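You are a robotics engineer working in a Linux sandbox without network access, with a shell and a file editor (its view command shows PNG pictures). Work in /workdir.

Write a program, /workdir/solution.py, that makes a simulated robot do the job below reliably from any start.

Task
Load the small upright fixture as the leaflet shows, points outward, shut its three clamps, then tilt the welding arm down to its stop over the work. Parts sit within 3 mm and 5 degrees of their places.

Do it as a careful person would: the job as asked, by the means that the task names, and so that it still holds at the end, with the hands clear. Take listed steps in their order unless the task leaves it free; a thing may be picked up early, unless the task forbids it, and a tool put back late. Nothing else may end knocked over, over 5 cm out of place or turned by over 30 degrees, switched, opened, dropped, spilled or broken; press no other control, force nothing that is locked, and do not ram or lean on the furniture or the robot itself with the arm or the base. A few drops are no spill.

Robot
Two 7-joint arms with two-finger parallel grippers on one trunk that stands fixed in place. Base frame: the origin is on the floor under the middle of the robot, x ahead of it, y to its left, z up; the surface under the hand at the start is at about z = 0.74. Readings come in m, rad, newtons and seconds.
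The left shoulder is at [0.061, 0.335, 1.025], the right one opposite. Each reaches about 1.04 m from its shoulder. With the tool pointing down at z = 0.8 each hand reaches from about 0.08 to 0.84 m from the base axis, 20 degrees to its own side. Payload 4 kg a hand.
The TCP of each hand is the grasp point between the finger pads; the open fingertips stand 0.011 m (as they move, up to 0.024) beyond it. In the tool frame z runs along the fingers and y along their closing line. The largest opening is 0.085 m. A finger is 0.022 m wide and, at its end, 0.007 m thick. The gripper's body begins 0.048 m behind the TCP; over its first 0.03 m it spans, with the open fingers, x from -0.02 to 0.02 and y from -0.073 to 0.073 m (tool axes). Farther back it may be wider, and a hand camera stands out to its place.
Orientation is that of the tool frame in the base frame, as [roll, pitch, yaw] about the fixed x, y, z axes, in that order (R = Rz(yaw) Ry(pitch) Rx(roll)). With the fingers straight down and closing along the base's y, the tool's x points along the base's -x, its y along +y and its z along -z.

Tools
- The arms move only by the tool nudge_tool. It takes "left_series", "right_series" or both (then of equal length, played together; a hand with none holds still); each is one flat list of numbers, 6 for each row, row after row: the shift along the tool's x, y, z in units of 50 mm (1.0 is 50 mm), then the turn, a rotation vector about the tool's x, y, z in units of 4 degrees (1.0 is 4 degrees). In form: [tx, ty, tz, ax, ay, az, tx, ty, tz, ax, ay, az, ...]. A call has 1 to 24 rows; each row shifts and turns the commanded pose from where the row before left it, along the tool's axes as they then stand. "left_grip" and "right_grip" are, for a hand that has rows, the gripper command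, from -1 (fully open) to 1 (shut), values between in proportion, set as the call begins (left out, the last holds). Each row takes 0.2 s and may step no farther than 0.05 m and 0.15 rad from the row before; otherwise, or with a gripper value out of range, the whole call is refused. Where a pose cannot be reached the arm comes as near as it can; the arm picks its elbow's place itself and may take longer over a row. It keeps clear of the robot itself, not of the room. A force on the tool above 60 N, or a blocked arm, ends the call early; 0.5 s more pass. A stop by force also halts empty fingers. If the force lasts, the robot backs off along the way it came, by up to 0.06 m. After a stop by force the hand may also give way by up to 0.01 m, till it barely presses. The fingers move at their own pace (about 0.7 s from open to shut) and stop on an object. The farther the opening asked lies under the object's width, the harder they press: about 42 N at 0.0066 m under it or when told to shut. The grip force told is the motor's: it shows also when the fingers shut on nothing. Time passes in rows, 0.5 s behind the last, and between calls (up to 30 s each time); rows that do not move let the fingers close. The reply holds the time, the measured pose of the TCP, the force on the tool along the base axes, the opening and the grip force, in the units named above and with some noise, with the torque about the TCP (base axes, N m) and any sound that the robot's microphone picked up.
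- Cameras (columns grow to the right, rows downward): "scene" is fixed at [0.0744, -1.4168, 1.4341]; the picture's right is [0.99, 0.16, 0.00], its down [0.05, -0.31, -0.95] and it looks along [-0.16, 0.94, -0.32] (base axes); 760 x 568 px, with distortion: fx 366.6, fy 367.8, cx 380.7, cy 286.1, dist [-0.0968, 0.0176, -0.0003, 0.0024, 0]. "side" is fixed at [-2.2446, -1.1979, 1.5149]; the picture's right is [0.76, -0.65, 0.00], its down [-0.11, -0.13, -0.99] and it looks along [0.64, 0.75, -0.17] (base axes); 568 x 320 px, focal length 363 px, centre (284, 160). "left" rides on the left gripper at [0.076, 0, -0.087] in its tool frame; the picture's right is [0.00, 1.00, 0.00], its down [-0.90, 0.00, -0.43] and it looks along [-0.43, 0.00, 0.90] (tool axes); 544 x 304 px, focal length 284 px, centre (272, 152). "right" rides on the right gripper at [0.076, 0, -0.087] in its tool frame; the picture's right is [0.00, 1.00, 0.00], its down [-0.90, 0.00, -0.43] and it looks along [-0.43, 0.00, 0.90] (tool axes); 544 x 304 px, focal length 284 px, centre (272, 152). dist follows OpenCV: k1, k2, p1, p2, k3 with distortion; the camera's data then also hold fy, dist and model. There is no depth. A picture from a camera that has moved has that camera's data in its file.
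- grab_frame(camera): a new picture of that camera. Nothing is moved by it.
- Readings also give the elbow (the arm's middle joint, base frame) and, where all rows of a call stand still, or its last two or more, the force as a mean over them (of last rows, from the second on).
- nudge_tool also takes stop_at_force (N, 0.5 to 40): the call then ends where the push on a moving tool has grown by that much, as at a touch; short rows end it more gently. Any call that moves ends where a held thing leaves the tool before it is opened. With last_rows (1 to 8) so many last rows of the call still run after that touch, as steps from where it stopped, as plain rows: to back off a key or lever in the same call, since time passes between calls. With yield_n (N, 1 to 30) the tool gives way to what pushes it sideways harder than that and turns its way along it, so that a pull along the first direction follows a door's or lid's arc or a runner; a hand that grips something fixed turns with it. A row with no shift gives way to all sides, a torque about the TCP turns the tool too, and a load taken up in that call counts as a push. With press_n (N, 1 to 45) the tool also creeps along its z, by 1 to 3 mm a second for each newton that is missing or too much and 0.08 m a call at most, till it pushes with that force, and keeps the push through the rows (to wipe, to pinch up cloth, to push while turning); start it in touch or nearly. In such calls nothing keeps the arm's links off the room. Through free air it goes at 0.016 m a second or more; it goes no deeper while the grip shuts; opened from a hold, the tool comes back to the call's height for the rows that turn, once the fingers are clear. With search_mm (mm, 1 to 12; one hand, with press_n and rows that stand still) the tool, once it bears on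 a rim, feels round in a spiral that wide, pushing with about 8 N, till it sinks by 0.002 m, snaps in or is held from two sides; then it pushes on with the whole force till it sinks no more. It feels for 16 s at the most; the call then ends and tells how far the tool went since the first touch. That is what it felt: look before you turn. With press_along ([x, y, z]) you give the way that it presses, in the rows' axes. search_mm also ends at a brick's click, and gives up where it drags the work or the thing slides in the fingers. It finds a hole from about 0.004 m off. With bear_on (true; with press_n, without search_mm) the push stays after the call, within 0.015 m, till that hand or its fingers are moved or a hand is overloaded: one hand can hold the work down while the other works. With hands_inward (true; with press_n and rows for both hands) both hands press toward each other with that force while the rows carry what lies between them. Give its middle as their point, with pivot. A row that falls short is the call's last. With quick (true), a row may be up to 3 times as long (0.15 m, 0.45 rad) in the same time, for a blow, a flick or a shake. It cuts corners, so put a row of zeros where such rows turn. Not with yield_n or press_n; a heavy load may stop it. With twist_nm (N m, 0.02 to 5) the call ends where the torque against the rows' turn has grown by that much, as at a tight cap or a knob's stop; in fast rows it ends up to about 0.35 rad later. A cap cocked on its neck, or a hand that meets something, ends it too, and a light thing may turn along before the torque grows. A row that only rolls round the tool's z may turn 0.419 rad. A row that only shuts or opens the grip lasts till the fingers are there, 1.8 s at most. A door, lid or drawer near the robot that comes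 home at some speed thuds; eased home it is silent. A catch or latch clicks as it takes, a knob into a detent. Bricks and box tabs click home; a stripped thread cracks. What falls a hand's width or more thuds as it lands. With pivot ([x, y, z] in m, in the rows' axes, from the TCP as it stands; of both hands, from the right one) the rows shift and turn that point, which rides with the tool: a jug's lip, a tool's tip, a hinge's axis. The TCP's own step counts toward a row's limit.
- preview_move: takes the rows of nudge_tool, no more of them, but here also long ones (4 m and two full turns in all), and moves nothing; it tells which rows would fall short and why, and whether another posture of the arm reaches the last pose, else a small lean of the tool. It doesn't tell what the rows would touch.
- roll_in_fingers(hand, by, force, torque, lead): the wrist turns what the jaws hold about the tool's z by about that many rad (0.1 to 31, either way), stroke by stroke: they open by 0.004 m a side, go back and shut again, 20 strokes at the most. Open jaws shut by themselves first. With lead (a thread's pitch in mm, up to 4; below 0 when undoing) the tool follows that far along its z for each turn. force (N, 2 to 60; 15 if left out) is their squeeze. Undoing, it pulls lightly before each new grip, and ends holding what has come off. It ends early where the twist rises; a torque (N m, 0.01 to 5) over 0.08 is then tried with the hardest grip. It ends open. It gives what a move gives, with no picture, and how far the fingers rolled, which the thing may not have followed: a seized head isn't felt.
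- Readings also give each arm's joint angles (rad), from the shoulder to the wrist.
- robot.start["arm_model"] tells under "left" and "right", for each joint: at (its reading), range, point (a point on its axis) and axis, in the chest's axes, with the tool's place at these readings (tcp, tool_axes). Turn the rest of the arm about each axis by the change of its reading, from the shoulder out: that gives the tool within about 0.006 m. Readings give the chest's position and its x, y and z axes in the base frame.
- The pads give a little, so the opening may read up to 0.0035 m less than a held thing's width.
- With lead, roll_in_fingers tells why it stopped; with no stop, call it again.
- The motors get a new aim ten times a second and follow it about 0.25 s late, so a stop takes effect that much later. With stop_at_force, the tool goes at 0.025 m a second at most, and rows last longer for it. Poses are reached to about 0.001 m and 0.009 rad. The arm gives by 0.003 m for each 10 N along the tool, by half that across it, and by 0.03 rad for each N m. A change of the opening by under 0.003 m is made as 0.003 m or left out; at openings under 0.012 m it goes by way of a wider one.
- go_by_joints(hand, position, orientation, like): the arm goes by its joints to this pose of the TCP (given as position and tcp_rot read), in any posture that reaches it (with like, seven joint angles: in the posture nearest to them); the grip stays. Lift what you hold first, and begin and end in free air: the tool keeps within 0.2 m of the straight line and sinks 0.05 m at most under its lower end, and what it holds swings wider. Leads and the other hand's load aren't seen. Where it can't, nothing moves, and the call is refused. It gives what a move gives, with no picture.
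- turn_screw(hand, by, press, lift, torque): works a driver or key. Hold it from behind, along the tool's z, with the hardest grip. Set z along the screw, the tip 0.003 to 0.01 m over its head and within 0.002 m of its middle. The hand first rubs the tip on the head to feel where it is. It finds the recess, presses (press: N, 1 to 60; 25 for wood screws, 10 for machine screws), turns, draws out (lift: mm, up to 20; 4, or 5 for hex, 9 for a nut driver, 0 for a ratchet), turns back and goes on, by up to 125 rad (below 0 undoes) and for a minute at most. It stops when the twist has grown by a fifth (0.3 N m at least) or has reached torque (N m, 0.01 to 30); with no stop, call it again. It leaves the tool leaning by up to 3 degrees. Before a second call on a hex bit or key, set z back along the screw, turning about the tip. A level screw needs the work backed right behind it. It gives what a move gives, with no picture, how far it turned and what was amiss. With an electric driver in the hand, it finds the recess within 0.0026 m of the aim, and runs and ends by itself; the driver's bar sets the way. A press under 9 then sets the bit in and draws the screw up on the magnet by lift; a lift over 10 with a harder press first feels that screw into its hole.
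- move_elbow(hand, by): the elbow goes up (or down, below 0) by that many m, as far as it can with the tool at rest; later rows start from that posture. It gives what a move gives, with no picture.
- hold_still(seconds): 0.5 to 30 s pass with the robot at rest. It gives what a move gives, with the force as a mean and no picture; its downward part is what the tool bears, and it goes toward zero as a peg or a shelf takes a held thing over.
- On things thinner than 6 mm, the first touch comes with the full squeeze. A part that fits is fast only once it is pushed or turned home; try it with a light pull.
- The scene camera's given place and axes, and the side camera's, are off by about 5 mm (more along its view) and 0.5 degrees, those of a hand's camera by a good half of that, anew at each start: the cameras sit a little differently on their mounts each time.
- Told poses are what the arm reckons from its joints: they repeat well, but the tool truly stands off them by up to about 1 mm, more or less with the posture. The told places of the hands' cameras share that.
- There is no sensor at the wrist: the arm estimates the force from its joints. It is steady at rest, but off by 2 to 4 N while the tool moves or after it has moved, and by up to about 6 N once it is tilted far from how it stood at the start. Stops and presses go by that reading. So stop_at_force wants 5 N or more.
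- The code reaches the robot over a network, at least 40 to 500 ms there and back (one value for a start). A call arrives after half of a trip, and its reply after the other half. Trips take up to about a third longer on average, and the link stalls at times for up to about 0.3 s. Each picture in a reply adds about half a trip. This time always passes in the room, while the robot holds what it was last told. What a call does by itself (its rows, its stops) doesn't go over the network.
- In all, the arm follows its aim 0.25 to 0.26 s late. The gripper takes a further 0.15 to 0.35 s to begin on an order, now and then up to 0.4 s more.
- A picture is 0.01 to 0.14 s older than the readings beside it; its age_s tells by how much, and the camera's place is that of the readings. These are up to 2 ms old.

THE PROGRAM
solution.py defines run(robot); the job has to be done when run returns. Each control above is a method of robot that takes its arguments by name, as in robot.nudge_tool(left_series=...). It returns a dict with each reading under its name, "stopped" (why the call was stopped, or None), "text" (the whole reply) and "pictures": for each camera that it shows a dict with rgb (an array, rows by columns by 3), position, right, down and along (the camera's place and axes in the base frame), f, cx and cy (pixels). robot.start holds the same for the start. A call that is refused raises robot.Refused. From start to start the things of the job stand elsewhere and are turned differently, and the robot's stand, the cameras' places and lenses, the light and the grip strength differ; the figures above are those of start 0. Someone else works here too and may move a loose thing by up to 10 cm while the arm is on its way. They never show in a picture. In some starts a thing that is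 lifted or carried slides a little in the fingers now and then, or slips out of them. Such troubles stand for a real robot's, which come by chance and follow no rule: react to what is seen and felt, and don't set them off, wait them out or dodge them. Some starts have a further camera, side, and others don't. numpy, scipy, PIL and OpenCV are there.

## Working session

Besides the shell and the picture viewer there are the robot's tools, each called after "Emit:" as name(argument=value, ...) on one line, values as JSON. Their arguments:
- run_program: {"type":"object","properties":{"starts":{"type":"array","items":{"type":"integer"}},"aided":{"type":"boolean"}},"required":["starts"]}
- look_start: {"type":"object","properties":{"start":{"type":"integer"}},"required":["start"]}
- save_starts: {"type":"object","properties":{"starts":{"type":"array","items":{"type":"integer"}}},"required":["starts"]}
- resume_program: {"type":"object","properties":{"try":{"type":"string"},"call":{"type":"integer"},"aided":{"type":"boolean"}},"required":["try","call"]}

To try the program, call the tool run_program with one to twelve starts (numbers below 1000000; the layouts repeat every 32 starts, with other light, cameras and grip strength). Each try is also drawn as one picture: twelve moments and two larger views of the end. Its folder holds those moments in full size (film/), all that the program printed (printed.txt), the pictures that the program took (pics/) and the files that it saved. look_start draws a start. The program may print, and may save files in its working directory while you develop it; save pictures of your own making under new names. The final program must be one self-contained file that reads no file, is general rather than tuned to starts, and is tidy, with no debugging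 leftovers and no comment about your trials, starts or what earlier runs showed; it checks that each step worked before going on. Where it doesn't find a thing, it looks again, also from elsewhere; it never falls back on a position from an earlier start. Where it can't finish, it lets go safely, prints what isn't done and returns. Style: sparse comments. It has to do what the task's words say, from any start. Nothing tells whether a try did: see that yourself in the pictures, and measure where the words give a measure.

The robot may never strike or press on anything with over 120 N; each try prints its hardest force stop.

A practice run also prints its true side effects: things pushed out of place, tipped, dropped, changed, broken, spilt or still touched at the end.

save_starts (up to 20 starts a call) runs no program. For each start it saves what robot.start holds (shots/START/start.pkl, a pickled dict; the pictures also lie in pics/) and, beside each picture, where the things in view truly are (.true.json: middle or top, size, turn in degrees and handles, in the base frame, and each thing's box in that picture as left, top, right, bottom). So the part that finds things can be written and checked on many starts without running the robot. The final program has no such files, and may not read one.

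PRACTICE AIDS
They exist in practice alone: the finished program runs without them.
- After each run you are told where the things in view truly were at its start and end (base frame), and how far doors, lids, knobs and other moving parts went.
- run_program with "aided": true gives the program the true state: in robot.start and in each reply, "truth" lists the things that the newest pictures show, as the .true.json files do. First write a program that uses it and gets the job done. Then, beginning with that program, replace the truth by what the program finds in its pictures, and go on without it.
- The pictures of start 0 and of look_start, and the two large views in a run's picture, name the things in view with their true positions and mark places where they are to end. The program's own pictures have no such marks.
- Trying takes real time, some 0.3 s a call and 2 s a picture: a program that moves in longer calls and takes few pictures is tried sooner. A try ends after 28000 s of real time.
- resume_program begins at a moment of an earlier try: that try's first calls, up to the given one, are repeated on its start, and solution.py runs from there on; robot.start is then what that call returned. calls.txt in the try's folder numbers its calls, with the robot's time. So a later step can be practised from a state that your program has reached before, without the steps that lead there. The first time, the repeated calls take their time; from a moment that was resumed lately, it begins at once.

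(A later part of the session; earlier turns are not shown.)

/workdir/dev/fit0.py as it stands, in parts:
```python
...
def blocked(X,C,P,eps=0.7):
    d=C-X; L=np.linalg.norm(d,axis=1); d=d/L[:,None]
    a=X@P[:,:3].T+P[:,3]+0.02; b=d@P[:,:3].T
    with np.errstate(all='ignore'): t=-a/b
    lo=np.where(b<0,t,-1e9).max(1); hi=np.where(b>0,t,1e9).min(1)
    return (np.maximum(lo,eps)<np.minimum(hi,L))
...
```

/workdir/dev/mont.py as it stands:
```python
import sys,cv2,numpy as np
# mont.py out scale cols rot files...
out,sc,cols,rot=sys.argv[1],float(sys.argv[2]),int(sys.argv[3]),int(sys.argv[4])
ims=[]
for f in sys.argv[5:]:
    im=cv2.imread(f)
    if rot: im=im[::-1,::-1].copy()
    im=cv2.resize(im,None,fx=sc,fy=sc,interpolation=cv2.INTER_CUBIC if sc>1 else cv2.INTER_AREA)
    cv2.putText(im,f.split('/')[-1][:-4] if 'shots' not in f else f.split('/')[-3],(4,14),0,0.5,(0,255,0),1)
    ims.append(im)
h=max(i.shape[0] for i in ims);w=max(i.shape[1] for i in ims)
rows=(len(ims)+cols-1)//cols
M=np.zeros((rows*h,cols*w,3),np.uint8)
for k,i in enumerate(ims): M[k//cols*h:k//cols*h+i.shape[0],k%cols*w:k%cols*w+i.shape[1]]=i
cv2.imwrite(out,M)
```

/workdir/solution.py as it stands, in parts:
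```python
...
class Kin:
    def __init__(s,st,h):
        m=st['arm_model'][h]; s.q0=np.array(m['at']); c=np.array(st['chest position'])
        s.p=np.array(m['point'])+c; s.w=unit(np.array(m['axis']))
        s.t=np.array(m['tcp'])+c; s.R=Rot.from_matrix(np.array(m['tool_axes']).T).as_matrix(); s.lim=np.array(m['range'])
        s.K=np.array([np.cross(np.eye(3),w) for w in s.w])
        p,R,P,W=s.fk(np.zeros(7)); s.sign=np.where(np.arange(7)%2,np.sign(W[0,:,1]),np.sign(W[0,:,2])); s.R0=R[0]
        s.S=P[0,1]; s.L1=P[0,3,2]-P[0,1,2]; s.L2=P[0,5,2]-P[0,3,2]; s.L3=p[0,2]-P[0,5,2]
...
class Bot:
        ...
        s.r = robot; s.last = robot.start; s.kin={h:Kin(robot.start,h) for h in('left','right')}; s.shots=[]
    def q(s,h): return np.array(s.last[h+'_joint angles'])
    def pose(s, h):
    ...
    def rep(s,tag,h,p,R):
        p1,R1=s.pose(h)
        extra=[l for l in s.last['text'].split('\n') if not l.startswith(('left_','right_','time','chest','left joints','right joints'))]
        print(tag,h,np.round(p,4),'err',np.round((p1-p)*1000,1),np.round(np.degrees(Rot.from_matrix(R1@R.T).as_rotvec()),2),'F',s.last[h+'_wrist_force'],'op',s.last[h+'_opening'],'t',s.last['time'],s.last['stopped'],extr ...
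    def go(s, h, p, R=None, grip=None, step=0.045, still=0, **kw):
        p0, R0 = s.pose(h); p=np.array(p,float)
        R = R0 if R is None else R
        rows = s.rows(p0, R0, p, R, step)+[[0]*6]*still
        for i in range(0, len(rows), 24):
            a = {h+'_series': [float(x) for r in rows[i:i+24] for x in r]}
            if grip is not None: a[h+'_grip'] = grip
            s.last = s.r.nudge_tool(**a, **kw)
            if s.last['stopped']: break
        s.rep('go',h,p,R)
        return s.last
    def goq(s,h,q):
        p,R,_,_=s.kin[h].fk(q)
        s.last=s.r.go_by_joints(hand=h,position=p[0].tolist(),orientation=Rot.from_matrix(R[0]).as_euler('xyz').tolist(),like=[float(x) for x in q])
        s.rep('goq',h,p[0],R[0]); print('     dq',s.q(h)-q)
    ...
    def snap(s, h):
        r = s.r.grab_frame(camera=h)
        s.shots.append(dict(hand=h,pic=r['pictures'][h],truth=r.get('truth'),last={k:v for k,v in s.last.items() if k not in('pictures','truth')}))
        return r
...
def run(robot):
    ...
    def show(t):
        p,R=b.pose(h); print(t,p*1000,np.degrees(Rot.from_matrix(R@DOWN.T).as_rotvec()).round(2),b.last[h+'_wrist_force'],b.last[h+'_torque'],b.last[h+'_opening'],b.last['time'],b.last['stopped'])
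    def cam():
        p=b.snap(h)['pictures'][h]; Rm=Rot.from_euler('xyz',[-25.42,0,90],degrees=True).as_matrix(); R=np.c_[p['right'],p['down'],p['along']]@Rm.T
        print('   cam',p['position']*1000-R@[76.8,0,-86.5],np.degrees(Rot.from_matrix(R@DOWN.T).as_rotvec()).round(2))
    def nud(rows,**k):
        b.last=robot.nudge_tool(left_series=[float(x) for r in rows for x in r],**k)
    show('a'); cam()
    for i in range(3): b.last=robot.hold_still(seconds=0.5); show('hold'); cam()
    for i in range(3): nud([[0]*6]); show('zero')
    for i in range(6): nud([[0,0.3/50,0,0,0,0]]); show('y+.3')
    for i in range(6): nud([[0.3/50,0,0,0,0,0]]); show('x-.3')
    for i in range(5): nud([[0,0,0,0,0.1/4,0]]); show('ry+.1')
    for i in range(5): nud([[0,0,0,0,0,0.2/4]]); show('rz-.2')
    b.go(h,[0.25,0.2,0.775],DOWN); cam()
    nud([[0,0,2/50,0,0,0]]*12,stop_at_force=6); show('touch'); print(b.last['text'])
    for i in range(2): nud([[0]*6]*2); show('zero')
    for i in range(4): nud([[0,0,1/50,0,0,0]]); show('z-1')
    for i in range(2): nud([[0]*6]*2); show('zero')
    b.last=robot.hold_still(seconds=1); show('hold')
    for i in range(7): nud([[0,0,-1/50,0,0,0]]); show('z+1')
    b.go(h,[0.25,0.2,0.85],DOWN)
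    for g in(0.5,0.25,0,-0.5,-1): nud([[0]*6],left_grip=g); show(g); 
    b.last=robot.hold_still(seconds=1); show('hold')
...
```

View /tmp/a.png

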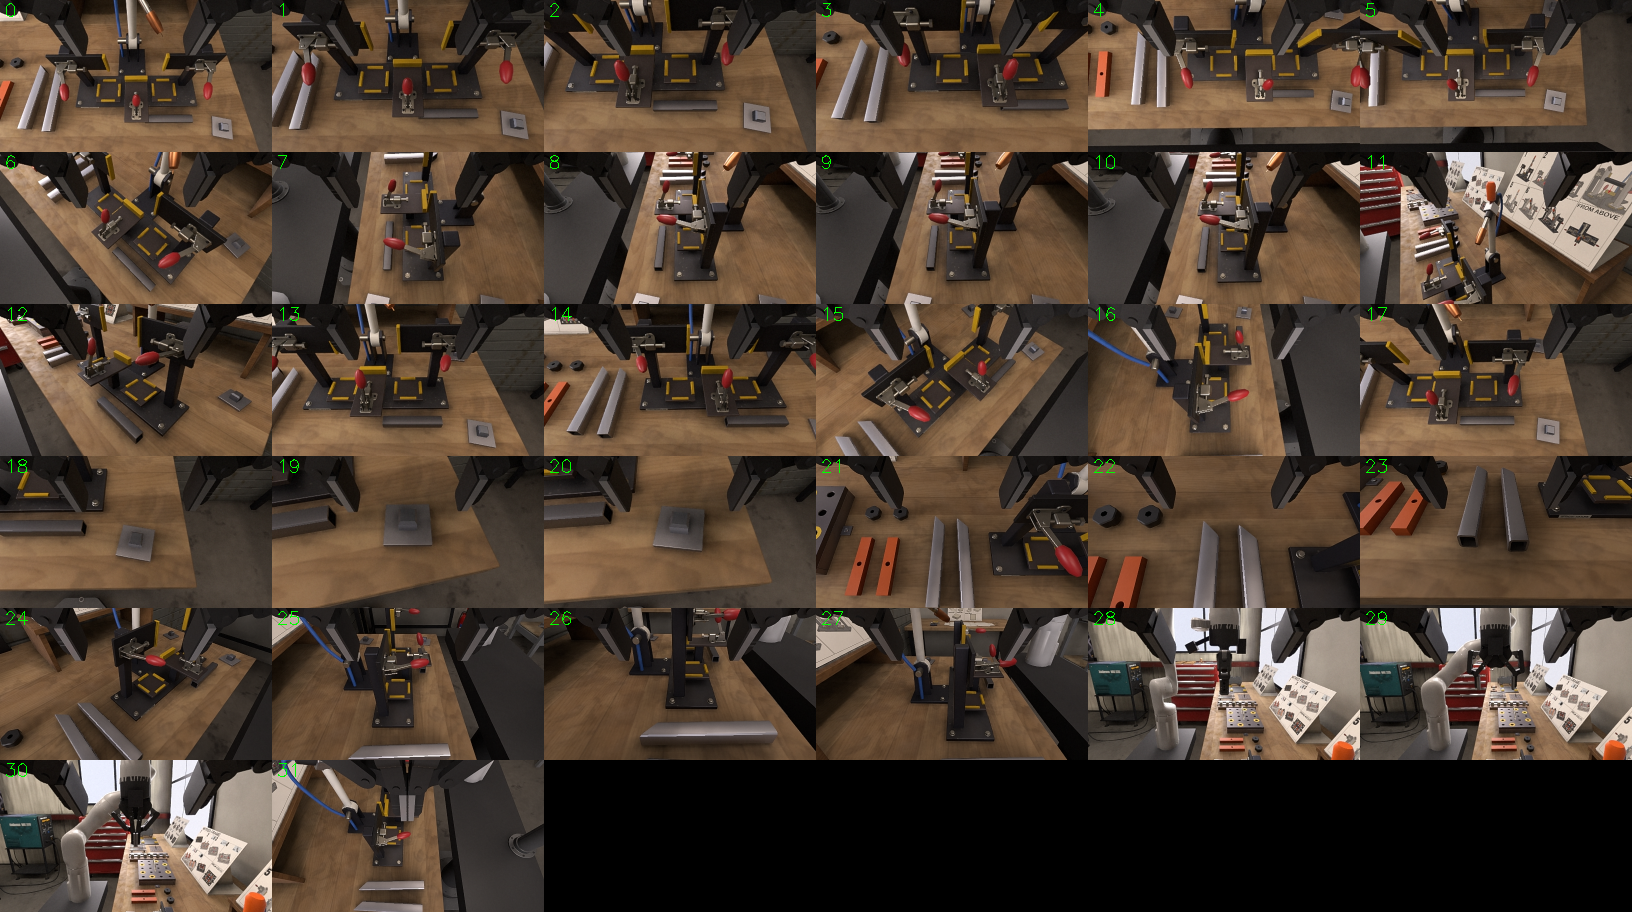

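```bash
cd /workdir; ls runs/003_start0 runs/004_start0 runs/006_start0 runs/004_start0/pics runs/003_start0/pics pics | head -120
```

```text
pics:

runs/003_start0:
calls.txt
film
film.png
pics
printed.txt
solution.py

runs/003_start0/pics:
000_left.json
000_left.png
000_right.json
000_right.png
000_scene.json
000_scene.png
000_side.json
000_side.png
005_right.json
005_right.png
007_right.json
007_right.png
009_right.json
009_right.png
011_right.json
011_right.png
014_right.json
014_right.png
016_right.json
016_right.png
018_right.json
018_right.png
021_right.json
021_right.png
023_right.json
023_right.png
025_right.json
025_right.png

runs/004_start0:
calls.txt
film
film.png
pics
printed.txt
solution.py

runs/004_start0/pics:
000_left.json
000_left.png
000_right.json
000_right.png
000_scene.json
000_scene.png
000_side.json
000_side.png

runs/006_start0:
calls.txt
film
film.png
log.txt
pics
printed.txt
shots.pkl
solution.py
```

```bash
cd /workdir; python dev/mont.py /tmp/a.png 1 3 1 runs/003_start0/pics/0{05,07,09,11,14,16,18,21,23,25}_right.png
```

```text
(no output)
```

View /tmp/a.png

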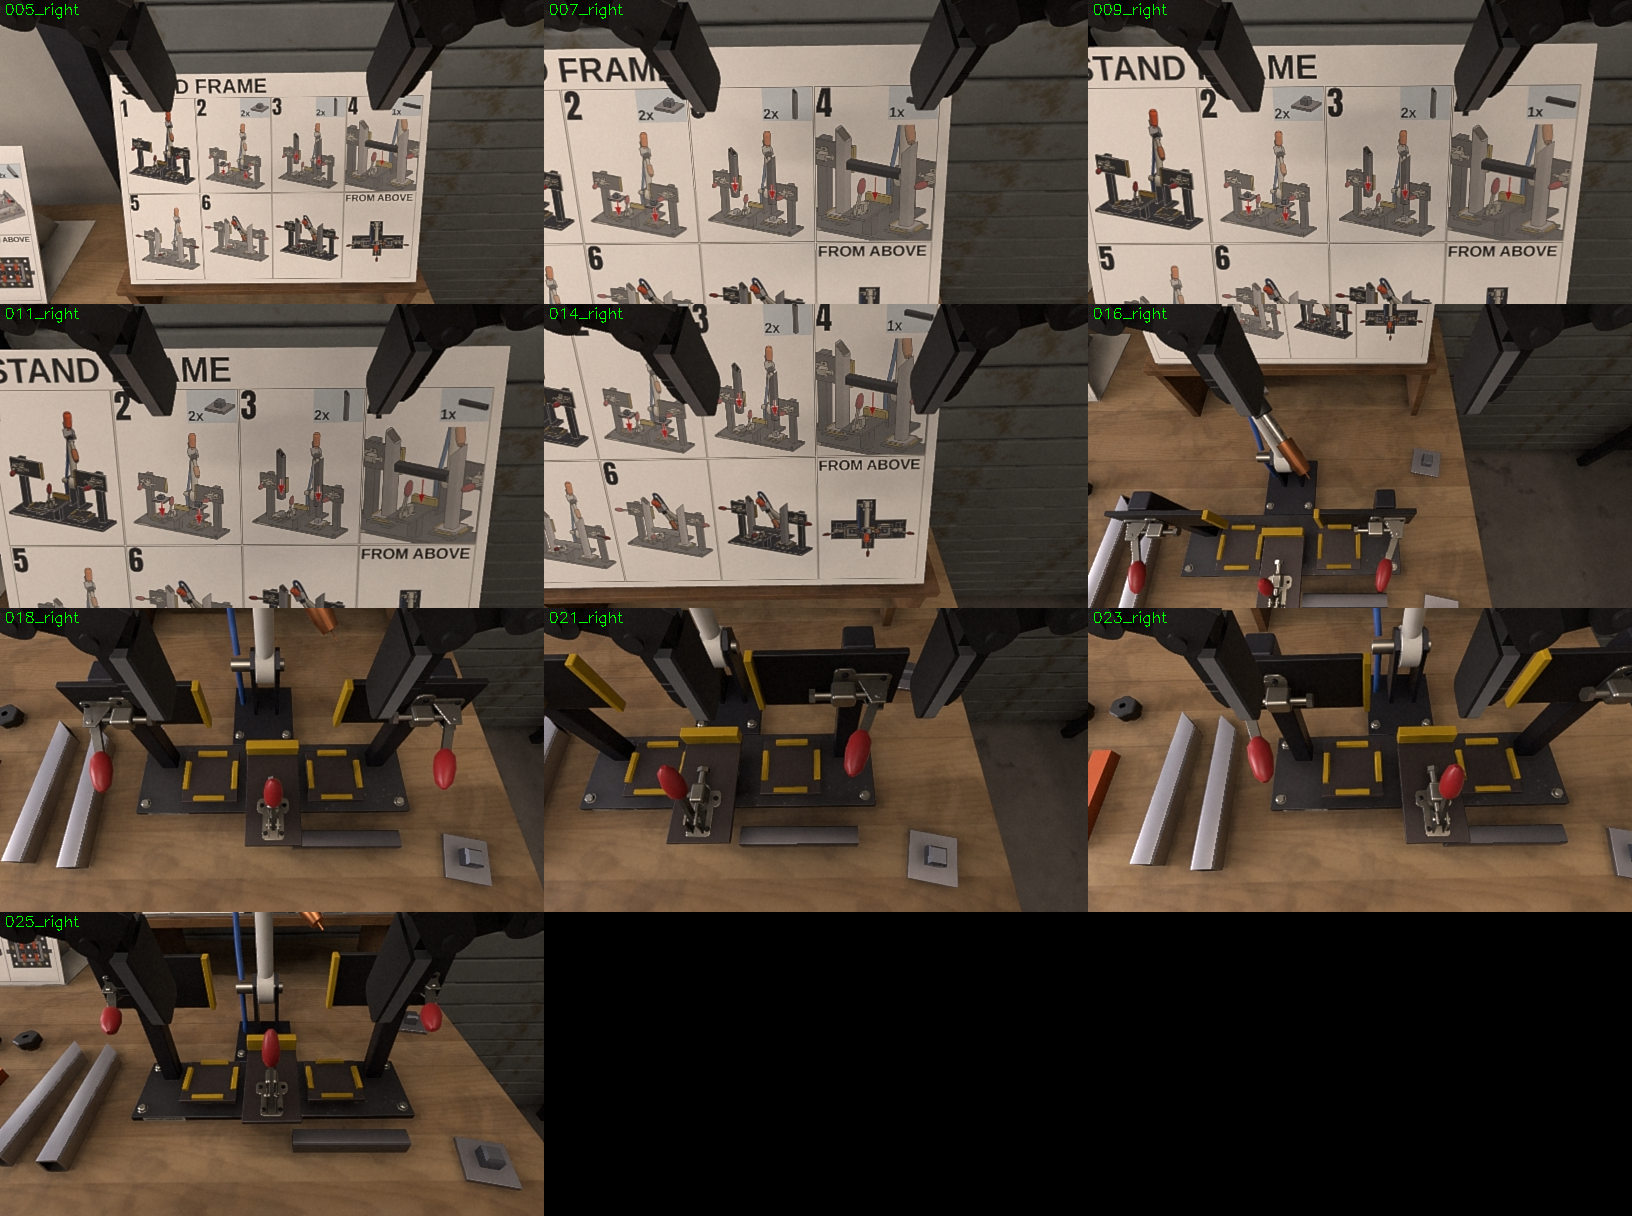

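```bash
mkdir -p /workdir/dev/src; cd /workdir/dev/src
cat > a_geom.py <<'EOF'
"""Loads the upright fixture, shuts its clamps and tilts the welding arm down.

Lengths are in mm, angles in degrees, poses are 4 x 4 matrices. The world frame is the fixture's:
origin on the bench between the nests, x toward the welding arm, y to the left, z up.
"""
import itertools
from functools import lru_cache

import cv2
import numpy as np
from numpy.linalg import inv, norm
from scipy.spatial import ConvexHull
from scipy.spatial.transform import Rotation


class Setback(Exception):
    """A step did not work out; the job goes on from what a new look shows."""


# ---------------------------------------------------------------- geometry

CORNERS = np.array(list(itertools.product((-1., 1.), repeat=3)))


def unit(v):
    return v / np.maximum(norm(v, axis=-1, keepdims=True), 1e-9)


def frame(axes, origin=(0, 0, 0)):
    pose = np.eye(4)
    pose[:3, :3], pose[:3, 3] = axes, origin
    return pose


def shift(x=0., y=0., z=0.):
    return frame(np.eye(3), (x, y, z))


def twist(v):
    return frame(cv2.Rodrigues(np.radians(np.array(v[3:6], float)))[0], v[:3])


def turn(x=0., y=0., z=0.):
    return twist((0, 0, 0, x, y, z))


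def about(point, rotation):
    return shift(*point) @ rotation @ inv(shift(*point))


def change(a, b):
    """Shift and rotation vector from pose a to pose b, in a's axes."""
    d = inv(a) @ b
    return np.r_[d[:3, 3], Rotation.from_matrix(d[:3, :3]).as_rotvec(degrees=True)]


def apart(a, b):
    d = change(a, b)
    return norm(d[:3]), norm(d[3:])


def carry(pose, points):
    return np.asarray(points, float) @ pose[:3, :3].T + pose[:3, 3]


def dense(path, step, angle):
    """The poses along a path, at most step and angle apart."""
    poses = [path[0]]
    for a, b in zip(path, path[1:]):
        d = change(a, b)
        n = max(1, int(np.ceil(max(norm(d[:3]) / step, norm(d[3:]) / angle) - 1e-6)))
        poses += [a @ twist(d * k / n) for k in range(1, n + 1)]
    return np.array(poses)


def box(x0, x1, y0, y1, z0, z1):
    """A box is the matrix that maps the cube CORNERS onto it."""
    low, high = np.array([x0, y0, z0]), np.array([x1, y1, z1])
    return frame(np.diag(np.abs(high - low) / 2), (low + high) / 2)


def rod(a, b, wide, thick=None):
    a, b = np.asarray(a, float), np.asarray(b, float)
    side = unit(np.cross(b - a, (1, 1e-4, 1e-3)))
    rods = np.zeros(a.shape[:-1] + (4, 4))
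    rods[..., :3, :] = np.stack([np.cross(side, unit(b - a)) * wide, side * (thick or wide),
                                 (b - a) / 2, (a + b) / 2], -1)
    rods[..., 3, 3] = 1
    return rods


def gaps(boxes, others, reach):
    """For each row of boxes, its least separation from the others, capped at reach."""
    flat = boxes.reshape(-1, 4, 4)
    size, other_size = np.abs(flat[:, :3, :3]).sum(2) + reach, np.abs(others[:, :3, :3]).sum(2)
    near = np.ones((len(flat), len(others)), bool)
    for k in range(3):
        near &= np.abs(flat[:, k, 3, None] - others[:, k, 3]) < size[:, k, None] + other_size[:, k]
    i, j = np.nonzero(near)
    a, b = flat[i, :3, :3], others[j, :3, :3]
    u, v = unit(a.transpose(0, 2, 1)), unit(b.transpose(0, 2, 1))
    axes = unit(np.concatenate([u, v, np.cross(u[:, :, None], v[:, None]).reshape(-1, 9, 3) + 1e-7], 1))
    between = np.abs(axes @ (flat[i, :3, 3:] - others[j, :3, 3:]))[..., 0]
    least = np.full(len(flat), float(reach))
    np.minimum.at(least, i, (between - np.abs(axes @ a).sum(2) - np.abs(axes @ b).sum(2)).max(1))
    return least.reshape(len(boxes), -1).min(1)


def hidden(points, eye, boxes, skin=0.8):
    """Which points the boxes, shrunk by skin, hide from the eye."""
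    to_cube = inv(boxes)
    start = np.einsum('bij,pj->pbi', to_cube[:, :3, :3], points) + to_cube[:, :3, 3]
    ray = to_cube[:, :3, :3] @ eye + to_cube[:, :3, 3] - start + 1e-9
    half = np.maximum(1 - skin / norm(boxes[:, :3, :3], axis=1), 0.2)
    a, b = (-half - start) / ray, (half - start) / ray
    return (np.minimum(a, b).max(2).clip(0, None) < np.maximum(a, b).min(2).clip(None, 1)).any(1)


def edges_of(vertices):
    """The edges of a convex solid, each as its two ends and the normals of its two faces."""
    vertices = np.array(vertices, float)
    hull = ConvexHull(vertices)
    normals = hull.equations[:, :3]
    return np.array([[*vertices[np.intersect1d(hull.simplices[i], hull.simplices[j])], normals[i], normals[j]]
                     for i in range(len(normals)) for j in hull.neighbors[i]
                     if j < i and normals[i] @ normals[j] < 0.999])


def box_edges(boxes):
    return np.concatenate([edges_of(carry(b, CORNERS)) for b in boxes])
EOF
cat > b_model.py <<'EOF'
# ---------------------------------------------------------------- the hand

DOWN = turn(y=180)
OPEN = 85.


def tip(width):
    """How far the fingertips stand beyond the TCP at an opening."""
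    return 23.9 - 0.93 * (56.94 - np.sqrt(57.15 ** 2 - (width / 2 - 4.9) ** 2))


@lru_cache(None)
def hand_boxes(width):
    t, h, k = tip(width), width / 2, width / OPEN
    finger = [box(-11, 11, h, h + 7.5, t - 38, t), box(-11, 11, h, h + 14, t - 38, t - 6),
              box(-14, 14, h, h + 22, t - 55, t - 38), rod((0, h + 8, t - 45), (0, 13, -80), 20, 6),
              rod((0, h + 17 + 6 * k, t - 48), (0, 55 + 11 * k, -66 - 20 * k), 17, 8)]
    body = [box(-20, 20, -44, 44, -100, -48), box(-52, -30, -19, 19, -117, -80),
            box(35, 66, -6, 6, -122, -98), rod((73.1, 0, -86), (84.8, 0, -106.8), 13.5, 15),
            box(35, 73, -46, 46, -160, -134), box(-25, 25, -55, 55, -195, -155)]
    wrist = [turn(z=a) @ box(-41, 41, -17, 17, -300, -92) for a in (0, 45, 90, 135)]
    return np.array(finger + [turn(z=180) @ b for b in finger] + body + wrist)


# ---------------------------------------------------------------- the fixture

MIRROR = np.diag([1., -1, 1, 1])
NEST_Y, NEST_Z = 75.2, 29.8


def both(boxes):
    return list(boxes) + [MIRROR @ b for b in boxes]


BARS = both([shift(y=NEST_Y) @ turn(z=a) @ box(26.2, 32.2, -18, 18, NEST_Z, 33.2) for a in (0, 90, 180, 270)])
STOPS = both([box(9, 18.9, 57.3, 62.35, 124.5, 178.8)]) + [box(8.4, 18.3, -27.9, 27.9, 69, 84.5)]
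PLATES = both([box(-32, 32, NEST_Y - 32, NEST_Y + 32, 25, NEST_Z), box(13.6, 19, 57.4, 167.7, 124.5, 178.4),
               box(19.9, 40.7, 125.2, 145.05, 6.7, 178.3)]) + [
    box(-39.7, 54.9, -169.9, 169.9, 0, 6.7), box(-89.6, 19, -27.5, 27.5, 64, 69),
    box(56, 155.3, -30.1, 54.8, 0, 5.9)]
FITTINGS = both([box(-9, 14, 113, 160, 136, 168), box(-5, 7, 99, 113, 146, 158),
                 box(-12, 12, NEST_Y - 12, NEST_Y + 12, 6.7, 25)]) + [
    box(-86, -40, -16, 16, 69, 93), box(-40, -23.5, -6, 6, 76, 88), box(-46, -20, -12, 12, 6.7, 64),
    box(105, 145, -14, 44, 5.9, 102)]
FIXTURE = np.array(BARS + STOPS + PLATES + FITTINGS)
FIXTURE_EDGES = box_edges(BARS + STOPS + PLATES)
BENCH = box(-900, 900, -1200, 1200, -100, 0)
LEAFLETS = np.array([box(245, 900, -260, 1200, 0, 150), rod((300, 0, 110), (495, 0, 378), 55, 250),
                     box(270, 900, 250, 1200, 0, 330)])


class Lever:
    """A handle that swings about the z axis of its hinge; its x axis points to the grip when it is open."""

    def __init__(self, name, hinge, radius, travel, boxes):
        self.name, self.hinge, self.radius, self.travel = name, hinge, radius, travel
        self.shape, self.angle = np.array(boxes), 0.

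    def pose(self, angle):
        return self.hinge @ turn(z=angle)

    def grip(self, angle):
        return carry(self.pose(angle), (self.radius, 0, 0))

    def boxes(self):
        return self.pose(self.angle) @ self.shape


def clamp_levers():
    shape = [box(0, 30, -8, 8, -7, 7), box(27, 63, -8.5, 8.5, -8.5, 8.5)]
    left = shift(-3.5, 148.5, 152) @ turn(z=201.7) @ turn(x=180)
    right = shift(-3.5, -148.5, 152) @ turn(z=158.3)
    middle = shift(-73.5, 0, 87) @ turn(x=90) @ turn(z=67.6)
    return [Lever(name + ' clamp', hinge, 45, 98, shape)
            for name, hinge in (('left', left), ('right', right), ('middle', middle))]


def welding_arm():
    hinge = shift(125, 8, 85) @ turn(x=90) @ turn(z=90)
    shape = [box(116, 134, -1, 17, 85, 245), box(108, 142, -9, 25, 236, 270), box(114, 136, -3, 19, 268, 317),
             rod((112, -1, 242), (52, -51, 188), 11), rod((135, 15, 250), (172, 38, 272), 11),
             rod((172, 40, 272), (150, 42, 90), 12)]
    return Lever('welding arm', hinge, 208, 50, inv(hinge) @ np.array(shape))
EOF
cat > c_arm.py <<'EOF'
# ---------------------------------------------------------------- the arms

STAND = np.array([box(-45, 45, -45, 45, 740, 1700), box(-160, 150, -450, 450, 640, 745)]
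                 + both([box(10, 110, 285, 385, 740, 1000)]))


class Chain:
    """An arm's kinematics in the robot's base frame; joint angles are in rad."""

    def __init__(self, start, name):
        model, chest = start['arm_model'][name], np.array(start['chest position'])
        self.home, self.range = np.array(model['at']), np.array(model['range'])
        self.points, self.axes = (np.array(model['point']) + chest) * 1000, unit(np.array(model['axis']))
        self.tool = frame(Rotation.from_matrix(np.transpose(model['tool_axes'])).as_matrix(),
                          (model['tcp'] + chest) * 1000)
        self.skew = np.array([np.cross(np.eye(3), axis) for axis in self.axes])
        self.straight, points, axes = (a[0] for a in self.forward(np.zeros((1, 7))))
        self.signs = np.sign(np.where(np.arange(7) % 2, axes[:, 1], axes[:, 2]))
        self.shoulder = points[1]
        self.lengths = np.diff(np.r_[points[1::2, 2], self.straight[2, 3]])

    def forward(self, q):
        """Tool poses, joint points and joint axes for rows of joint angles."""
        d = (q - self.home)[..., None, None]
        links = np.tile(np.eye(4), q.shape + (1, 1))
        links[..., :3, :3] += np.sin(d) * self.skew + (1 - np.cos(d)) * (self.skew @ self.skew)
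        links[..., :3, 3] = self.points - (links[..., :3, :3] @ self.points[..., None])[..., 0]
        for k in range(1, 7):
            links[:, k] = links[:, k - 1] @ links[:, k]
        points = (links[..., :3, :3] @ self.points[..., None])[..., 0] + links[..., :3, 3]
        return links[:, 6] @ self.tool, points, (links[..., :3, :3] @ self.axes[..., None])[..., 0]

    def follow(self, q, poses):
        """Joint paths of least motion from each posture in q through the poses, and their worst misses."""
        paths, worst = [], np.zeros(len(q))
        for pose in poses:
            for _ in range(2):
                tool, points, axes = self.forward(q)
                jacobian = np.concatenate([np.cross(axes, tool[:, None, :3, 3] - points) / 1000, axes], 2)
                spin = np.cross(tool[:, :3, :3], pose[:3, :3], axisa=1, axisb=0).sum(1) / 2
                miss = np.c_[(pose[:3, 3] - tool[:, :3, 3]) / 1000, spin]
                square = jacobian.transpose(0, 2, 1) @ jacobian + 1e-5 * np.eye(6)
                q = q + (jacobian @ np.linalg.solve(square, miss[..., None]))[..., 0]
            paths.append(q)
            worst = np.maximum(worst, norm(miss, axis=1))
        return np.stack(paths, 1), worst

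    def span(self, poses):
        """Distances from the shoulder to the wrist."""
        return norm(poses[..., :3, 3] - self.lengths[2] * poses[..., :3, 2] - self.shoulder, axis=-1)

    def postures(self, pose):
        """Postures with the elbow up that come close to a pose."""
        def euler(m):
            a, b = np.arctan2(m[1, 2], m[0, 2]), np.arccos(np.clip(m[2, 2], -1, 1))
            c = np.arctan2(m[2, 1], -m[2, 0])
            return (a, b, c), (a + np.pi, -b, c + np.pi)

        upper, fore, hand = self.lengths
        wrist = pose[:3, 3] - hand * pose[:3, 2] - self.shoulder
        span, way = min(norm(wrist), upper + fore - 1), unit(wrist)
        bend = np.arccos(np.clip((span ** 2 - upper ** 2 - fore ** 2) / (2 * upper * fore), -1, 1))
        lift = np.arctan2(fore * np.sin(bend), upper + fore * np.cos(bend))
        up, found = unit((0, 0, 1) - way * way[2]), []
        for swivel in np.radians(np.arange(-72, 73, 18)):
            z = np.cos(lift) * way + np.sin(lift) * (np.cos(swivel) * up + np.sin(swivel) * np.cross(way, up))
            x = unit(way - z * (way @ z))
            axes = np.c_[x, np.cross(z, x), z]
            rest = (axes @ turn(y=np.degrees(bend))[:3, :3]).T @ pose[:3, :3] @ self.straight[:3, :3].T
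            found += [np.r_[a, bend, b] * self.signs for a in euler(axes) for b in euler(rest)]
        q = (np.array(found) + np.pi) % (2 * np.pi) - np.pi
        return q[self.margin(q) > 0.05]

    def margin(self, q):
        return np.minimum(q - self.range[:, 0], self.range[:, 1] - q).min(-1)


class Arm:
    """One arm with its gripper and camera. 'told' poses are in the robot's frame, 'base' maps them to the world."""

    def __init__(self, robot, name, readings):
        self.robot, self.name, self.readings = robot, name, readings
        self.side = 1 if name == 'left' else -1
        self.chain = Chain(robot.start, name)
        self.base = self.mean_base = shift(-500, 0, -740)
        self.aim = self.told
        self.mount = inv(self.told) @ camera_pose(robot.start['pictures'][name])
        self.lens = np.zeros(7)
        self.calibrated = self.parked = False
        self.load = self.hold = None

    def read(self, key):
        return np.array(self.readings[f'{self.name}_{key}'], float)

    @property
    def told(self):
        return frame(Rotation.from_euler('xyz', self.read('tcp_rot')).as_matrix(), self.read('position') * 1000)

    @property
    def tool(self):
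        return self.base @ self.told

    @property
    def joints(self):
        return self.read('joint angles')

    @property
    def width(self):
        return float(self.read('opening') * 1000)

    @property
    def force(self):
        return self.base[:3, :3] @ self.read('wrist_force')

    def boxes(self):
        hand = hand_boxes(round(self.width))
        return hand if self.load is None else np.concatenate([hand, self.hold @ self.load.kind.boxes])

    def links(self, q):
        """Tool poses and the boxes of upper arm and forearm, in the world."""
        tools, points, _ = self.chain.forward(q)
        shoulder, elbow, wrist = points[:, 1], points[:, 3], points[:, 5]
        links = np.stack([rod(shoulder + 0.3 * (elbow - shoulder), elbow + 45 * unit(elbow - shoulder), 50),
                          rod(elbow, wrist + 45 * unit(wrist - elbow), 48)], 1)
        return self.base @ tools, self.base @ links

    def call(self, control, **arguments):
        try:
            reply = getattr(self.robot, control)(**arguments)
        except self.robot.Refused as refusal:
            raise Setback(f'{control} was refused: {refusal}')
        self.readings.update(reply)
        if self.load is not None:
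            self.load.pose = self.tool @ self.hold
        log_call(self, control, arguments, reply)  # DEV
        return reply

    def play(self, poses, **options):
        """Sends told poses as rows; returns why the motion ended early, if it did."""
        for first in range(0, len(poses), 24):
            path = [self.aim, *poses[first:first + 24]]
            rows = [change(a, b) / (50, 50, 50, 4, 4, 4) for a, b in zip(path, path[1:])]
            reply = self.call('nudge_tool', **{self.name + '_series': np.ravel(rows).tolist()}, **options)
            self.aim = path[-1]
            distance, angle = apart(self.aim, self.told)
            if reply['stopped'] or distance > 8 or angle > 3:
                self.aim = self.told
                return reply['stopped'] or 'the arm fell short'
        return None

    def move(self, path, step=30., touch=None, trim=False):
        """Moves through world poses. touch: force that ends it; trim: makes up for the present tracking error."""
        self.parked = False
        to_told = (self.aim @ inv(self.told) if trim else np.eye(4)) @ inv(self.base)
        poses = [self.aim]
        for pose in path:
            poses += list(dense([poses[-1], to_told @ pose], step, min(7, 1 + step / 4))[1:])
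            if touch is None:
                poses.append(poses[-1])
        return self.play(poses[1:], **({} if touch is None else {'stop_at_force': touch}))

    def go(self, path, **options):
        trouble = self.move(path, **options)
        if trouble:
            raise Setback(trouble)

    def swing(self, q):
        self.parked = False
        pose = self.chain.forward(q[None])[0][0]
        reply = self.call('go_by_joints', hand=self.name, position=(pose[:3, 3] / 1000).tolist(), like=q.tolist(),
                          orientation=Rotation.from_matrix(pose[:3, :3]).as_euler('xyz').tolist())
        self.aim = pose if apart(pose, self.told)[0] < 5 else self.told
        if reply['stopped']:
            raise Setback(reply['stopped'])

    def grip(self, width):
        command = float(np.clip(1 - 2 * width / OPEN, -1, 1))
        self.call('nudge_tool', **{self.name + '_series': [0.] * 30, self.name + '_grip': command})

    def rest(self):
        self.call('hold_still', seconds=0.5)


def camera_pose(picture):
    axes = np.c_[picture['right'], picture['down'], picture['along']]
    return frame(Rotation.from_matrix(axes).as_matrix(), np.array(picture['position']) * 1000)
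EOF
cat > d_plan.py <<'EOF'
# ---------------------------------------------------------------- getting about

class Cell:
    """The two arms and what is in their way. One arm works at a time, the other waits at its side."""

    def __init__(self, robot):
        readings = dict(robot.start)
        self.robot = robot
        self.arms = [Arm(robot, name, readings) for name in ('right', 'left')]
        self.clamps, self.welder = clamp_levers(), welding_arm()
        self.parts, self.clutter = [], np.zeros((0, 4, 4))
        self.random = np.random.default_rng(0)

    def other(self, arm):
        return self.arms[arm is self.arms[0]]

    def things(self, but=()):
        held = [arm.load for arm in self.arms]
        movable = [t for t in (*self.clamps, self.welder, *self.parts) if t not in but and t not in held]
        return np.concatenate([FIXTURE] + [thing.boxes() for thing in movable])

    def obstacles(self, but=()):
        return np.concatenate([self.things(but), LEAFLETS, self.clutter, [BENCH]])

    def robot_boxes(self, arm, planning=False):
        """The stand, and the other arm unless it is yet to make way."""
        other = self.other(arm)
        if planning and not other.parked:
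            return arm.base @ STAND
        tools, links = other.links(other.joints[None])
        return np.concatenate([arm.base @ STAND, links[0], tools[0] @ other.boxes()])

    def strain(self, arm, q, poses, planning=False):
        """How awkward it is to follow dense poses from each posture in q; infinite where it cannot be done."""
        if not len(q):
            return np.zeros(0)
        paths, miss = arm.chain.follow(q, inv(arm.base) @ poses)
        margin = arm.chain.margin(paths).min(1)
        bend, flex = paths[..., 3].min(1), np.abs(paths[..., 5]).min(1)
        jerk = np.abs(np.diff(paths, axis=1, prepend=q[:, None])).max((1, 2))
        cost = 6 * np.maximum(0, 0.35 - margin) + 4 * np.maximum(0, 0.6 - bend) + 2 * np.maximum(0, 0.3 - flex)
        cost[(miss > 0.012) | (margin < 0.07) | (bend < 0.3) | (jerk > 0.5)] = np.inf
        boxes = np.concatenate([self.obstacles(), self.robot_boxes(arm, planning)])
        for k in np.flatnonzero(np.isfinite(cost)):
            links = arm.links(paths[k, ::-2])[1]
            gap = gaps(links, boxes, 50).min()
            droop = (links[:, 1, 2, 2] / norm(links[:, 1, :3, 2], axis=1)).max()
            cost[k] += np.inf if gap < 10 else (50 - gap) / 40 + max(0, droop - 0.3)
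        return cost

    def postures(self, arm, path, planning=False):
        """Postures from which the arm can follow a path, the best first, with their costs."""
        poses = dense(path, 45, 10)
        span = arm.chain.span(inv(arm.base) @ poses)
        if span.min() < 255 or span.max() > 730 or gaps(poses[:, None] @ hand_boxes(40), arm.base @ STAND, 9).min() < 8:
            return []
        q = arm.chain.postures(inv(arm.base) @ poses[0])
        cost = self.strain(arm, q, poses, planning) + 0.08 * np.abs(q - arm.joints).sum(1)
        cost += 0.6 * (np.abs(q[:, [0, 2]]) > 1.8).any(1) + 0.2 * np.abs(q[:, 2])
        return [(cost[k], q[k]) for k in np.argsort(cost) if np.isfinite(cost[k])]

    def routes(self, arm, start, goal, boxes, planning=False):
        """Ways for the hand's boxes from one pose to another, low and roomy ones first."""
        obstacles = np.concatenate([self.obstacles(), self.robot_boxes(arm, planning)])
        least = min(4, gaps(np.array([start, goal])[:, None] @ boxes, obstacles, 9).min() - 1)
        loaded = len(boxes) > len(hand_boxes(0))
        low = min(start[2, 3], goal[2, 3])

        def at(pose, z, x=None):
            return frame(pose[:3, :3], (pose[0, 3] if x is None else min(x, pose[0, 3]), pose[1, 3], max(z, pose[2, 3])))

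        options = [[start, goal]]
        for z in low + np.array([0, 25, 60, 110, 170, 240, 320, 400]):
            if z <= max(low, 520):
                options.append([start, at(start, z), at(goal, z), goal])
                for x in (-85, -130):
                    options.append([start, at(start, z), at(start, z, x), at(goal, z, x), at(goal, z), goal])
                    options.append([start, at(start, 0, x), at(start, z, x), at(goal, z), goal])
                    options.append([start, at(start, z), at(goal, z, x), at(goal, 0, x), goal])
        scored = []
        for option in options:
            route = [option[0]] + [b for a, b in zip(option, option[1:]) if np.abs(a - b).max() > 1e-3]
            length = sum(apart(a, b)[0] for a, b in zip(route, route[1:]))
            cost = length / 400 + 0.05 * len(route) + loaded * (max(p[2, 3] for p in route) - low) / 120
            scored.append((cost, route))
        found = []
        for cost, route in sorted(scored, key=lambda item: item[0]):
            if len(found) > 3 and cost > found[0][0]:
                break
            if gaps(dense(route, 60, 20)[:, None] @ boxes, obstacles, least + 1).min() < least:
                continue
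            gap = gaps(dense(route, 10, 3)[:, None] @ boxes, obstacles, 22)
            if gap.min() >= least:
                found.append((cost + 0.25 * ((1 - gap / 22) ** 2).sum(), route))
                found.sort(key=lambda item: item[0])
        return [route for _, route in found]

    def drive(self, arm, route):
        """Follows a route, feeling its way wherever it runs close to something."""
        obstacles = self.obstacles()[:-1]
        legs = [(b, gaps(dense([a, b], 10, 3)[:, None] @ arm.boxes(), obstacles, 12).min() < 10)
                for a, b in zip(route, route[1:])]
        for tight, group in itertools.groupby(legs, key=lambda leg: leg[1]):
            path = [pose for pose, _ in group]
            if tight:
                arm.go(path, step=10, touch=16)
            else:
                arm.go(path, step=32 if arm.load is None else 20)

    def travel(self, arm, path, then=()):
        """Brings the tool to the start of a path, in a posture that can follow it and, if possible, 'then' too."""
        self.park(self.other(arm))
        self.arrive(arm, path, then)

    def arrive(self, arm, path, then=()):
        routes = self.routes(arm, arm.tool, path[0], arm.boxes())
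        for ahead in ([*path, *then], path)[not len(then):]:
            postures = self.postures(arm, ahead)
            if not postures:
                continue
            for route in routes[:5]:
                if self.strain(arm, arm.joints[None], dense(route + list(ahead[1:]), 30, 7))[0] < postures[0][0] + 0.8:
                    return self.drive(arm, route)
            if self.change_posture(arm, ahead):
                return None
        raise Setback('no way to the next pose')

    def change_posture(self, arm, path):
        """Rises into free air, swings the joints over to above the start of the path and comes down to it."""
        obstacles = np.concatenate([self.obstacles(), self.robot_boxes(arm)])

        def exits(pose):
            least = min(4, gaps((pose @ arm.boxes())[None], obstacles, 9)[0] - 1)
            for rise, back in itertools.product((0, 60, 120, 200, 280), (0, 70, 140)):
                for way in ([pose, shift(-back, 0, rise) @ pose], [pose, shift(-back) @ pose, shift(-back, 0, rise) @ pose]):
                    gap = gaps(dense(way, 10, 3)[:, None] @ arm.boxes(), obstacles, 60)
                    if gap.min() >= least and gap[-1] >= 55:
                        yield way
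                        break

        way_out = next((way for way in exits(arm.tool) if self.can_follow(arm, way)), None)
        if way_out is None:
            return False
        q = arm.chain.follow(arm.joints[None], inv(arm.base) @ dense(way_out, 30, 7))[0][0, -1]
        for way_in in itertools.islice(exits(path[0]), 6):
            for _, goal in self.postures(arm, way_in[::-1] + list(path[1:]))[:3]:
                stops = self.joint_path(arm, q, goal, obstacles)
                if stops is not None:
                    self.drive(arm, way_out)
                    for stop in stops:
                        arm.swing(stop)
                    self.drive(arm, way_in[::-1])
                    return True
        return False

    def can_follow(self, arm, path):
        paths, miss = arm.chain.follow(arm.joints[None], inv(arm.base) @ dense(path, 30, 7))
        return miss[0] < 0.012 and arm.chain.margin(paths).min() >= min(0.03, arm.chain.margin(arm.joints) - 0.01)

    def joint_path(self, arm, start, goal, obstacles):
        """Stops along a free way in joint space, by one or two random postures if the straight one is blocked."""
        def line(a, b, step):
            return np.linspace(a, b, 2 + int(np.abs(b - a).max() / step))

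        def free(q):
            tools, links = arm.links(q)
            told = (inv(arm.base) @ tools)[:, :3, 3]
            if told[:, 0].min() < -50 or told[:, 2].max() > 1750:
                return False
            return gaps(tools[:, None] @ arm.boxes(), obstacles, 36).min() >= 35 and gaps(links, obstacles, 9).min() >= 8

        for attempt in range(200):
            count = min(attempt, 1 + attempt % 2)
            between = np.linspace(start, goal, count + 2)[1:-1] + self.random.normal(0, 0.25 + attempt / 250, (count, 7))
            stops = [start, *np.clip(between, arm.chain.range[:, 0] + 0.15, arm.chain.range[:, 1] - 0.15), goal]
            legs = list(zip(stops, stops[1:]))
            if all(free(line(a, b, step)) for step in (0.4, 0.05) for a, b in legs):
                return [q for a, b in legs for q in line(a, b, 0.8)[1:]]
        return None

    def park(self, arm):
        if not arm.parked:
            self.arrive(arm, [arm.base @ shift(230, arm.side * 680, 1200) @ turn(z=arm.side * 35) @ DOWN])
            arm.parked = True
EOF
cat > ../hook.py <<'EOF'
import pickle as _pickle, time as _time
np.set_printoptions(precision=2, suppress=True, linewidth=200)
_LOG = [None]
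_SHOTS = []
_T0 = _time.process_time()
_N = [0]
def log(*a):
    if _LOG[0] is None:
        _LOG[0] = open('log.txt', 'w')
    print(*a, file=_LOG[0], flush=True)
def pp(T):
    return '%s %s' % (np.round(T[:3, 3], 1), np.round(Rotation.from_matrix(T[:3, :3]).as_euler('xyz', degrees=True), 1))
def log_call(arm, control, arguments, reply):
    _N[0] += 1
    extra = [l for l in reply['text'].split('\n') if l.strip() and not l.startswith(('left_', 'right_', 'time', 'chest', 'left joints', 'right joints', 'truth'))]
    a = {k: (len(v) // 6 if k.endswith('series') else v) for k, v in arguments.items() if k not in ('position', 'orientation', 'like')}
    if control == 'grab_frame':
        log('   #%d grab %s' % (_N[0], arm.name)); return
    log('   #%d t=%.0f cpu=%.0f %s %s -> %s w=%.1f F=%s' % (_N[0], reply.get('time', 0), _time.process_time() - _T0, control[:5], a, pp(arm.tool @ inv(DOWN)), arm.width, arm.force), reply['stopped'] or '', str(extra)[:300] if extra else '')
EOF
cat > ../build.py <<'EOF'
import sys,glob,re
# build.py [final] [extra files...]
args=sys.argv[1:]; final='final' in args; extra=[a for a in args if a.endswith('.py')]
out=[a[4:] for a in args if a.startswith('out=')]; out=out[0] if out else '/workdir/solution.py'
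parts=[open(f).read().strip('\n') for f in sorted(glob.glob('/workdir/dev/src/*.py'))]
if not final: parts.insert(1,open('/workdir/dev/hook.py').read().strip('\n'))
parts+=[open(f).read().strip('\n') for f in extra]
s='\n\n\n'.join(parts)+'\n'
if final: s=''.join(l for l in s.splitlines(True) if not l.rstrip().endswith('# DEV'))
open(out,'w').write(s); print(out,len(s.splitlines()),'lines')
EOF
cd /workdir; python dev/build.py out=/tmp/sol.py; cat > /tmp/t.py <<'EOF'
import sys; sys.path.insert(0,'/tmp')
from sol import *
import pickle,time
class R: pass
r=R(); r.start=pickle.load(open('shots/0/start.pkl','rb'))
c=Cell(r)
for a in c.arms:
    a.base=shift(-385,95,-740)
    print(a.chain.lengths,a.chain.shoulder, pp(a.tool), pp(a.links(a.joints[None])[0][0]))
a=c.arms[0]
for l in c.clamps+[c.welder]: print(l.name,l.grip(0),l.grip(l.travel))
t=time.time(); P=c.postures(a,[shift(-100,0,300)@DOWN,shift(-100,-200,40)@DOWN]); print(time.time()-t,len(P),P[:3])
t=time.time(); Rr=c.routes(a,shift(-100,250,40)@DOWN,shift(-100,-250,40)@DOWN,a.boxes()); print(time.time()-t,len(Rr)); print([pp(p) for p in Rr[0]])
print(hand_boxes(85)[13]@np.c_[CORNERS,np.ones(8)].T)
print(LEAFLETS[1]@np.c_[CORNERS,np.ones(8)].T)
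EOF
python /tmp/t.py
```

```text
Traceback (most recent call last):
  File "/workdir/dev/build.py", line 7, in <module>
    parts+=[open(f).read().strip('\n') for f in extra]
            ~~~~^^^
FileNotFoundError: [Errno 2] No such file or directory: 'out=/tmp/sol.py'
Traceback (most recent call last):
  File "/tmp/t.py", line 2, in <module>
    from sol import *
ModuleNotFoundError: No module named 'sol'
```

```bash
cd /workdir; sed -i "s/extra=\[a for a in args if a.endswith('.py')\]/extra=[a for a in args if a.endswith('.py') and not a.startswith('out=')]/" dev/build.py; python dev/build.py out=/tmp/sol.py; python /tmp/t.py
```

```text
/tmp/sol.py 610 lines
[420.75 314.29 309.5 ] [  59.78 -335.38 1024.7 ] [  -3.1 -161.9  411.1] [ 180.     0.1 -180. ] [  -3.4 -161.7  411.2] [ 180.     0.1 -179.9]
[420.72 314.39 309.5 ] [  59.78  335.39 1024.7 ] [ 62.  201.9 393.8] [179.9   0.  179.8] [ 61.4 201.2 393.8] [179.9  -0.  179.8]
left clamp [-45.31 131.86 152.  ] [-14.16 192.22 152.  ]
right clamp [ -45.31 -131.86  152.  ] [ -14.16 -192.22  152.  ]
middle clamp [-56.35   0.   128.6 ] [-117.09    0.     98.19]
welding arm [125.   8. 293.] [-34.34   8.   218.7 ]
0.0003750324249267578 0 []
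0.06887698173522949 9
['[-100.  250.   40.] [180.   0. 180.]', '[-100.  250.  150.] [180.   0. 180.]', '[-100. -250.  150.] [180.   0. 180.]', '[-100. -250.   40.] [180.   0. 180.]']
[[  61.33   73.03   61.34   73.04   84.86   96.56   84.87   96.57]
 [  15.     15.    -15.    -15.     15.     15.    -15.    -15.  ]
 [ -92.62 -113.42  -92.62 -113.42  -79.38 -100.18  -79.38 -100.18]
 [   1.      1.      1.      1.      1.      1.      1.      1.  ]]
[[ 255.55  450.55  255.5   450.5   344.5   539.5   344.45  539.45]
 [-250.01 -250.01  249.99  249.99 -249.99 -249.99  250.01  250.01]
 [ 142.34  410.34  142.38  410.38   77.62  345.62   77.66  345.66]
 [   1.      1.      1.      1.      1.      1.      1.      1.  ]]
```

```bash
cd /workdir; cat > dev/truthutil.py <<'EOF'
def truth_base(truth):
    T = {t['name']: t for t in truth}
    m, w = T['middle fixture clamp lever'], T['welding arm']
    yaw = np.degrees(np.arctan2(m['axis'][1], m['axis'][0])) - 90
    yaw = 15 * round(yaw / 15) if abs(yaw - 15 * round(yaw / 15)) < 1 else yaw
    R = turn(z=yaw)
    o = (np.array(m['pivot']) * 1000 - carry(R, (-74, 0, 87)) + np.array(w['pivot']) * 1000 - carry(R, (125, 8, 85))) / 2
    return inv(shift(*o) @ R)
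def lever_now(cell):
    return {t['name'][:6]: t['now'] for t in cell.arms[0].readings.get('truth', []) if 'now' in t and 'plunger' not in t['name']}
EOF
cat > dev/t3.py <<'EOF'
def push_pose(lever, angle, yaw, lean):
    side = abs(lever.hinge[2, 2]) > 0.5
    spot = carry(lever.pose(angle), (46, -20, 0) if side else (42, -15, 0)) - (0, 0, 10 * side)
    return shift(*spot) @ turn(y=-lean) @ turn(z=yaw) @ DOWN @ shift(z=-tip(0))
def run(robot):
    c = Cell(robot)
    B = truth_base(robot.start['truth'])
    for a in c.arms: a.base = a.mean_base = B
    R, L = c.arms
    for lever, arm, s in ((c.clamps[1], R, 1), (c.clamps[0], L, -1), (c.clamps[2], R, 0)):
        arm.grip(0)
        if s:
            P = lambda a: push_pose(lever, a, s * (0 + 0.7 * (a + 10)), 10)
            first = P(-10)
        else:
            P = lambda a: push_pose(lever, a, 90, 0)
            first = shift(18) @ P(0)
        path = [first @ shift(z=-40), first] + [P(a) for a in range(0, 115, 7)]
        log(lever.name, gaps(np.array(path)[:, None] @ arm.boxes(), c.obstacles([lever]), 30))
        c.travel(arm, path)
        arm.go([first], touch=10)
        for a in list(range(0, 70, 14)) + list(range(70, 118, 3)):
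            r = arm.move([P(a)], step=5, touch=30)
            log(a, lever_now(c))
            if r: break
        lever.angle = 98
        arm.go([P(a - 15), P(a - 15) @ shift(z=-50)])
        robot.grab_frame(camera=arm.name)
    arm, w = R, c.welder
    arm.grip(50)
    def W(a): return shift(*w.grip(a)) @ turn(y=-15 - 0.5 * a) @ DOWN @ shift(z=-8)
    path = [W(0) @ shift(z=-60)] + [W(a) for a in range(0, 56, 5)]
    log('weld', gaps(np.array(path)[:, None] @ arm.boxes(), c.obstacles([w]), 30))
    c.travel(arm, path)
    robot.grab_frame(camera=arm.name)
    arm.go([W(0)], touch=10)
    arm.grip(20)
    log(arm.read('grasp_force'))
    for a in [3, 6, 10, 15, 20, 25, 30, 35, 40, 44, 47, 49, 50, 51, 52, 53, 54, 55, 56]:
        r = arm.move([W(a)], step=5, touch=12)
        log(a, lever_now(c), arm.read('torque'))
        if r or norm(arm.force) > 20: break
    arm.grip(50)
    log(lever_now(c))
    arm.go([W(a) @ shift(z=-70)])
    w.angle = 50
    robot.grab_frame(camera=arm.name)
    c.park(arm)
EOF
python dev/build.py dev/truthutil.py dev/t3.py
```

```text
/workdir/solution.py 672 lines
```

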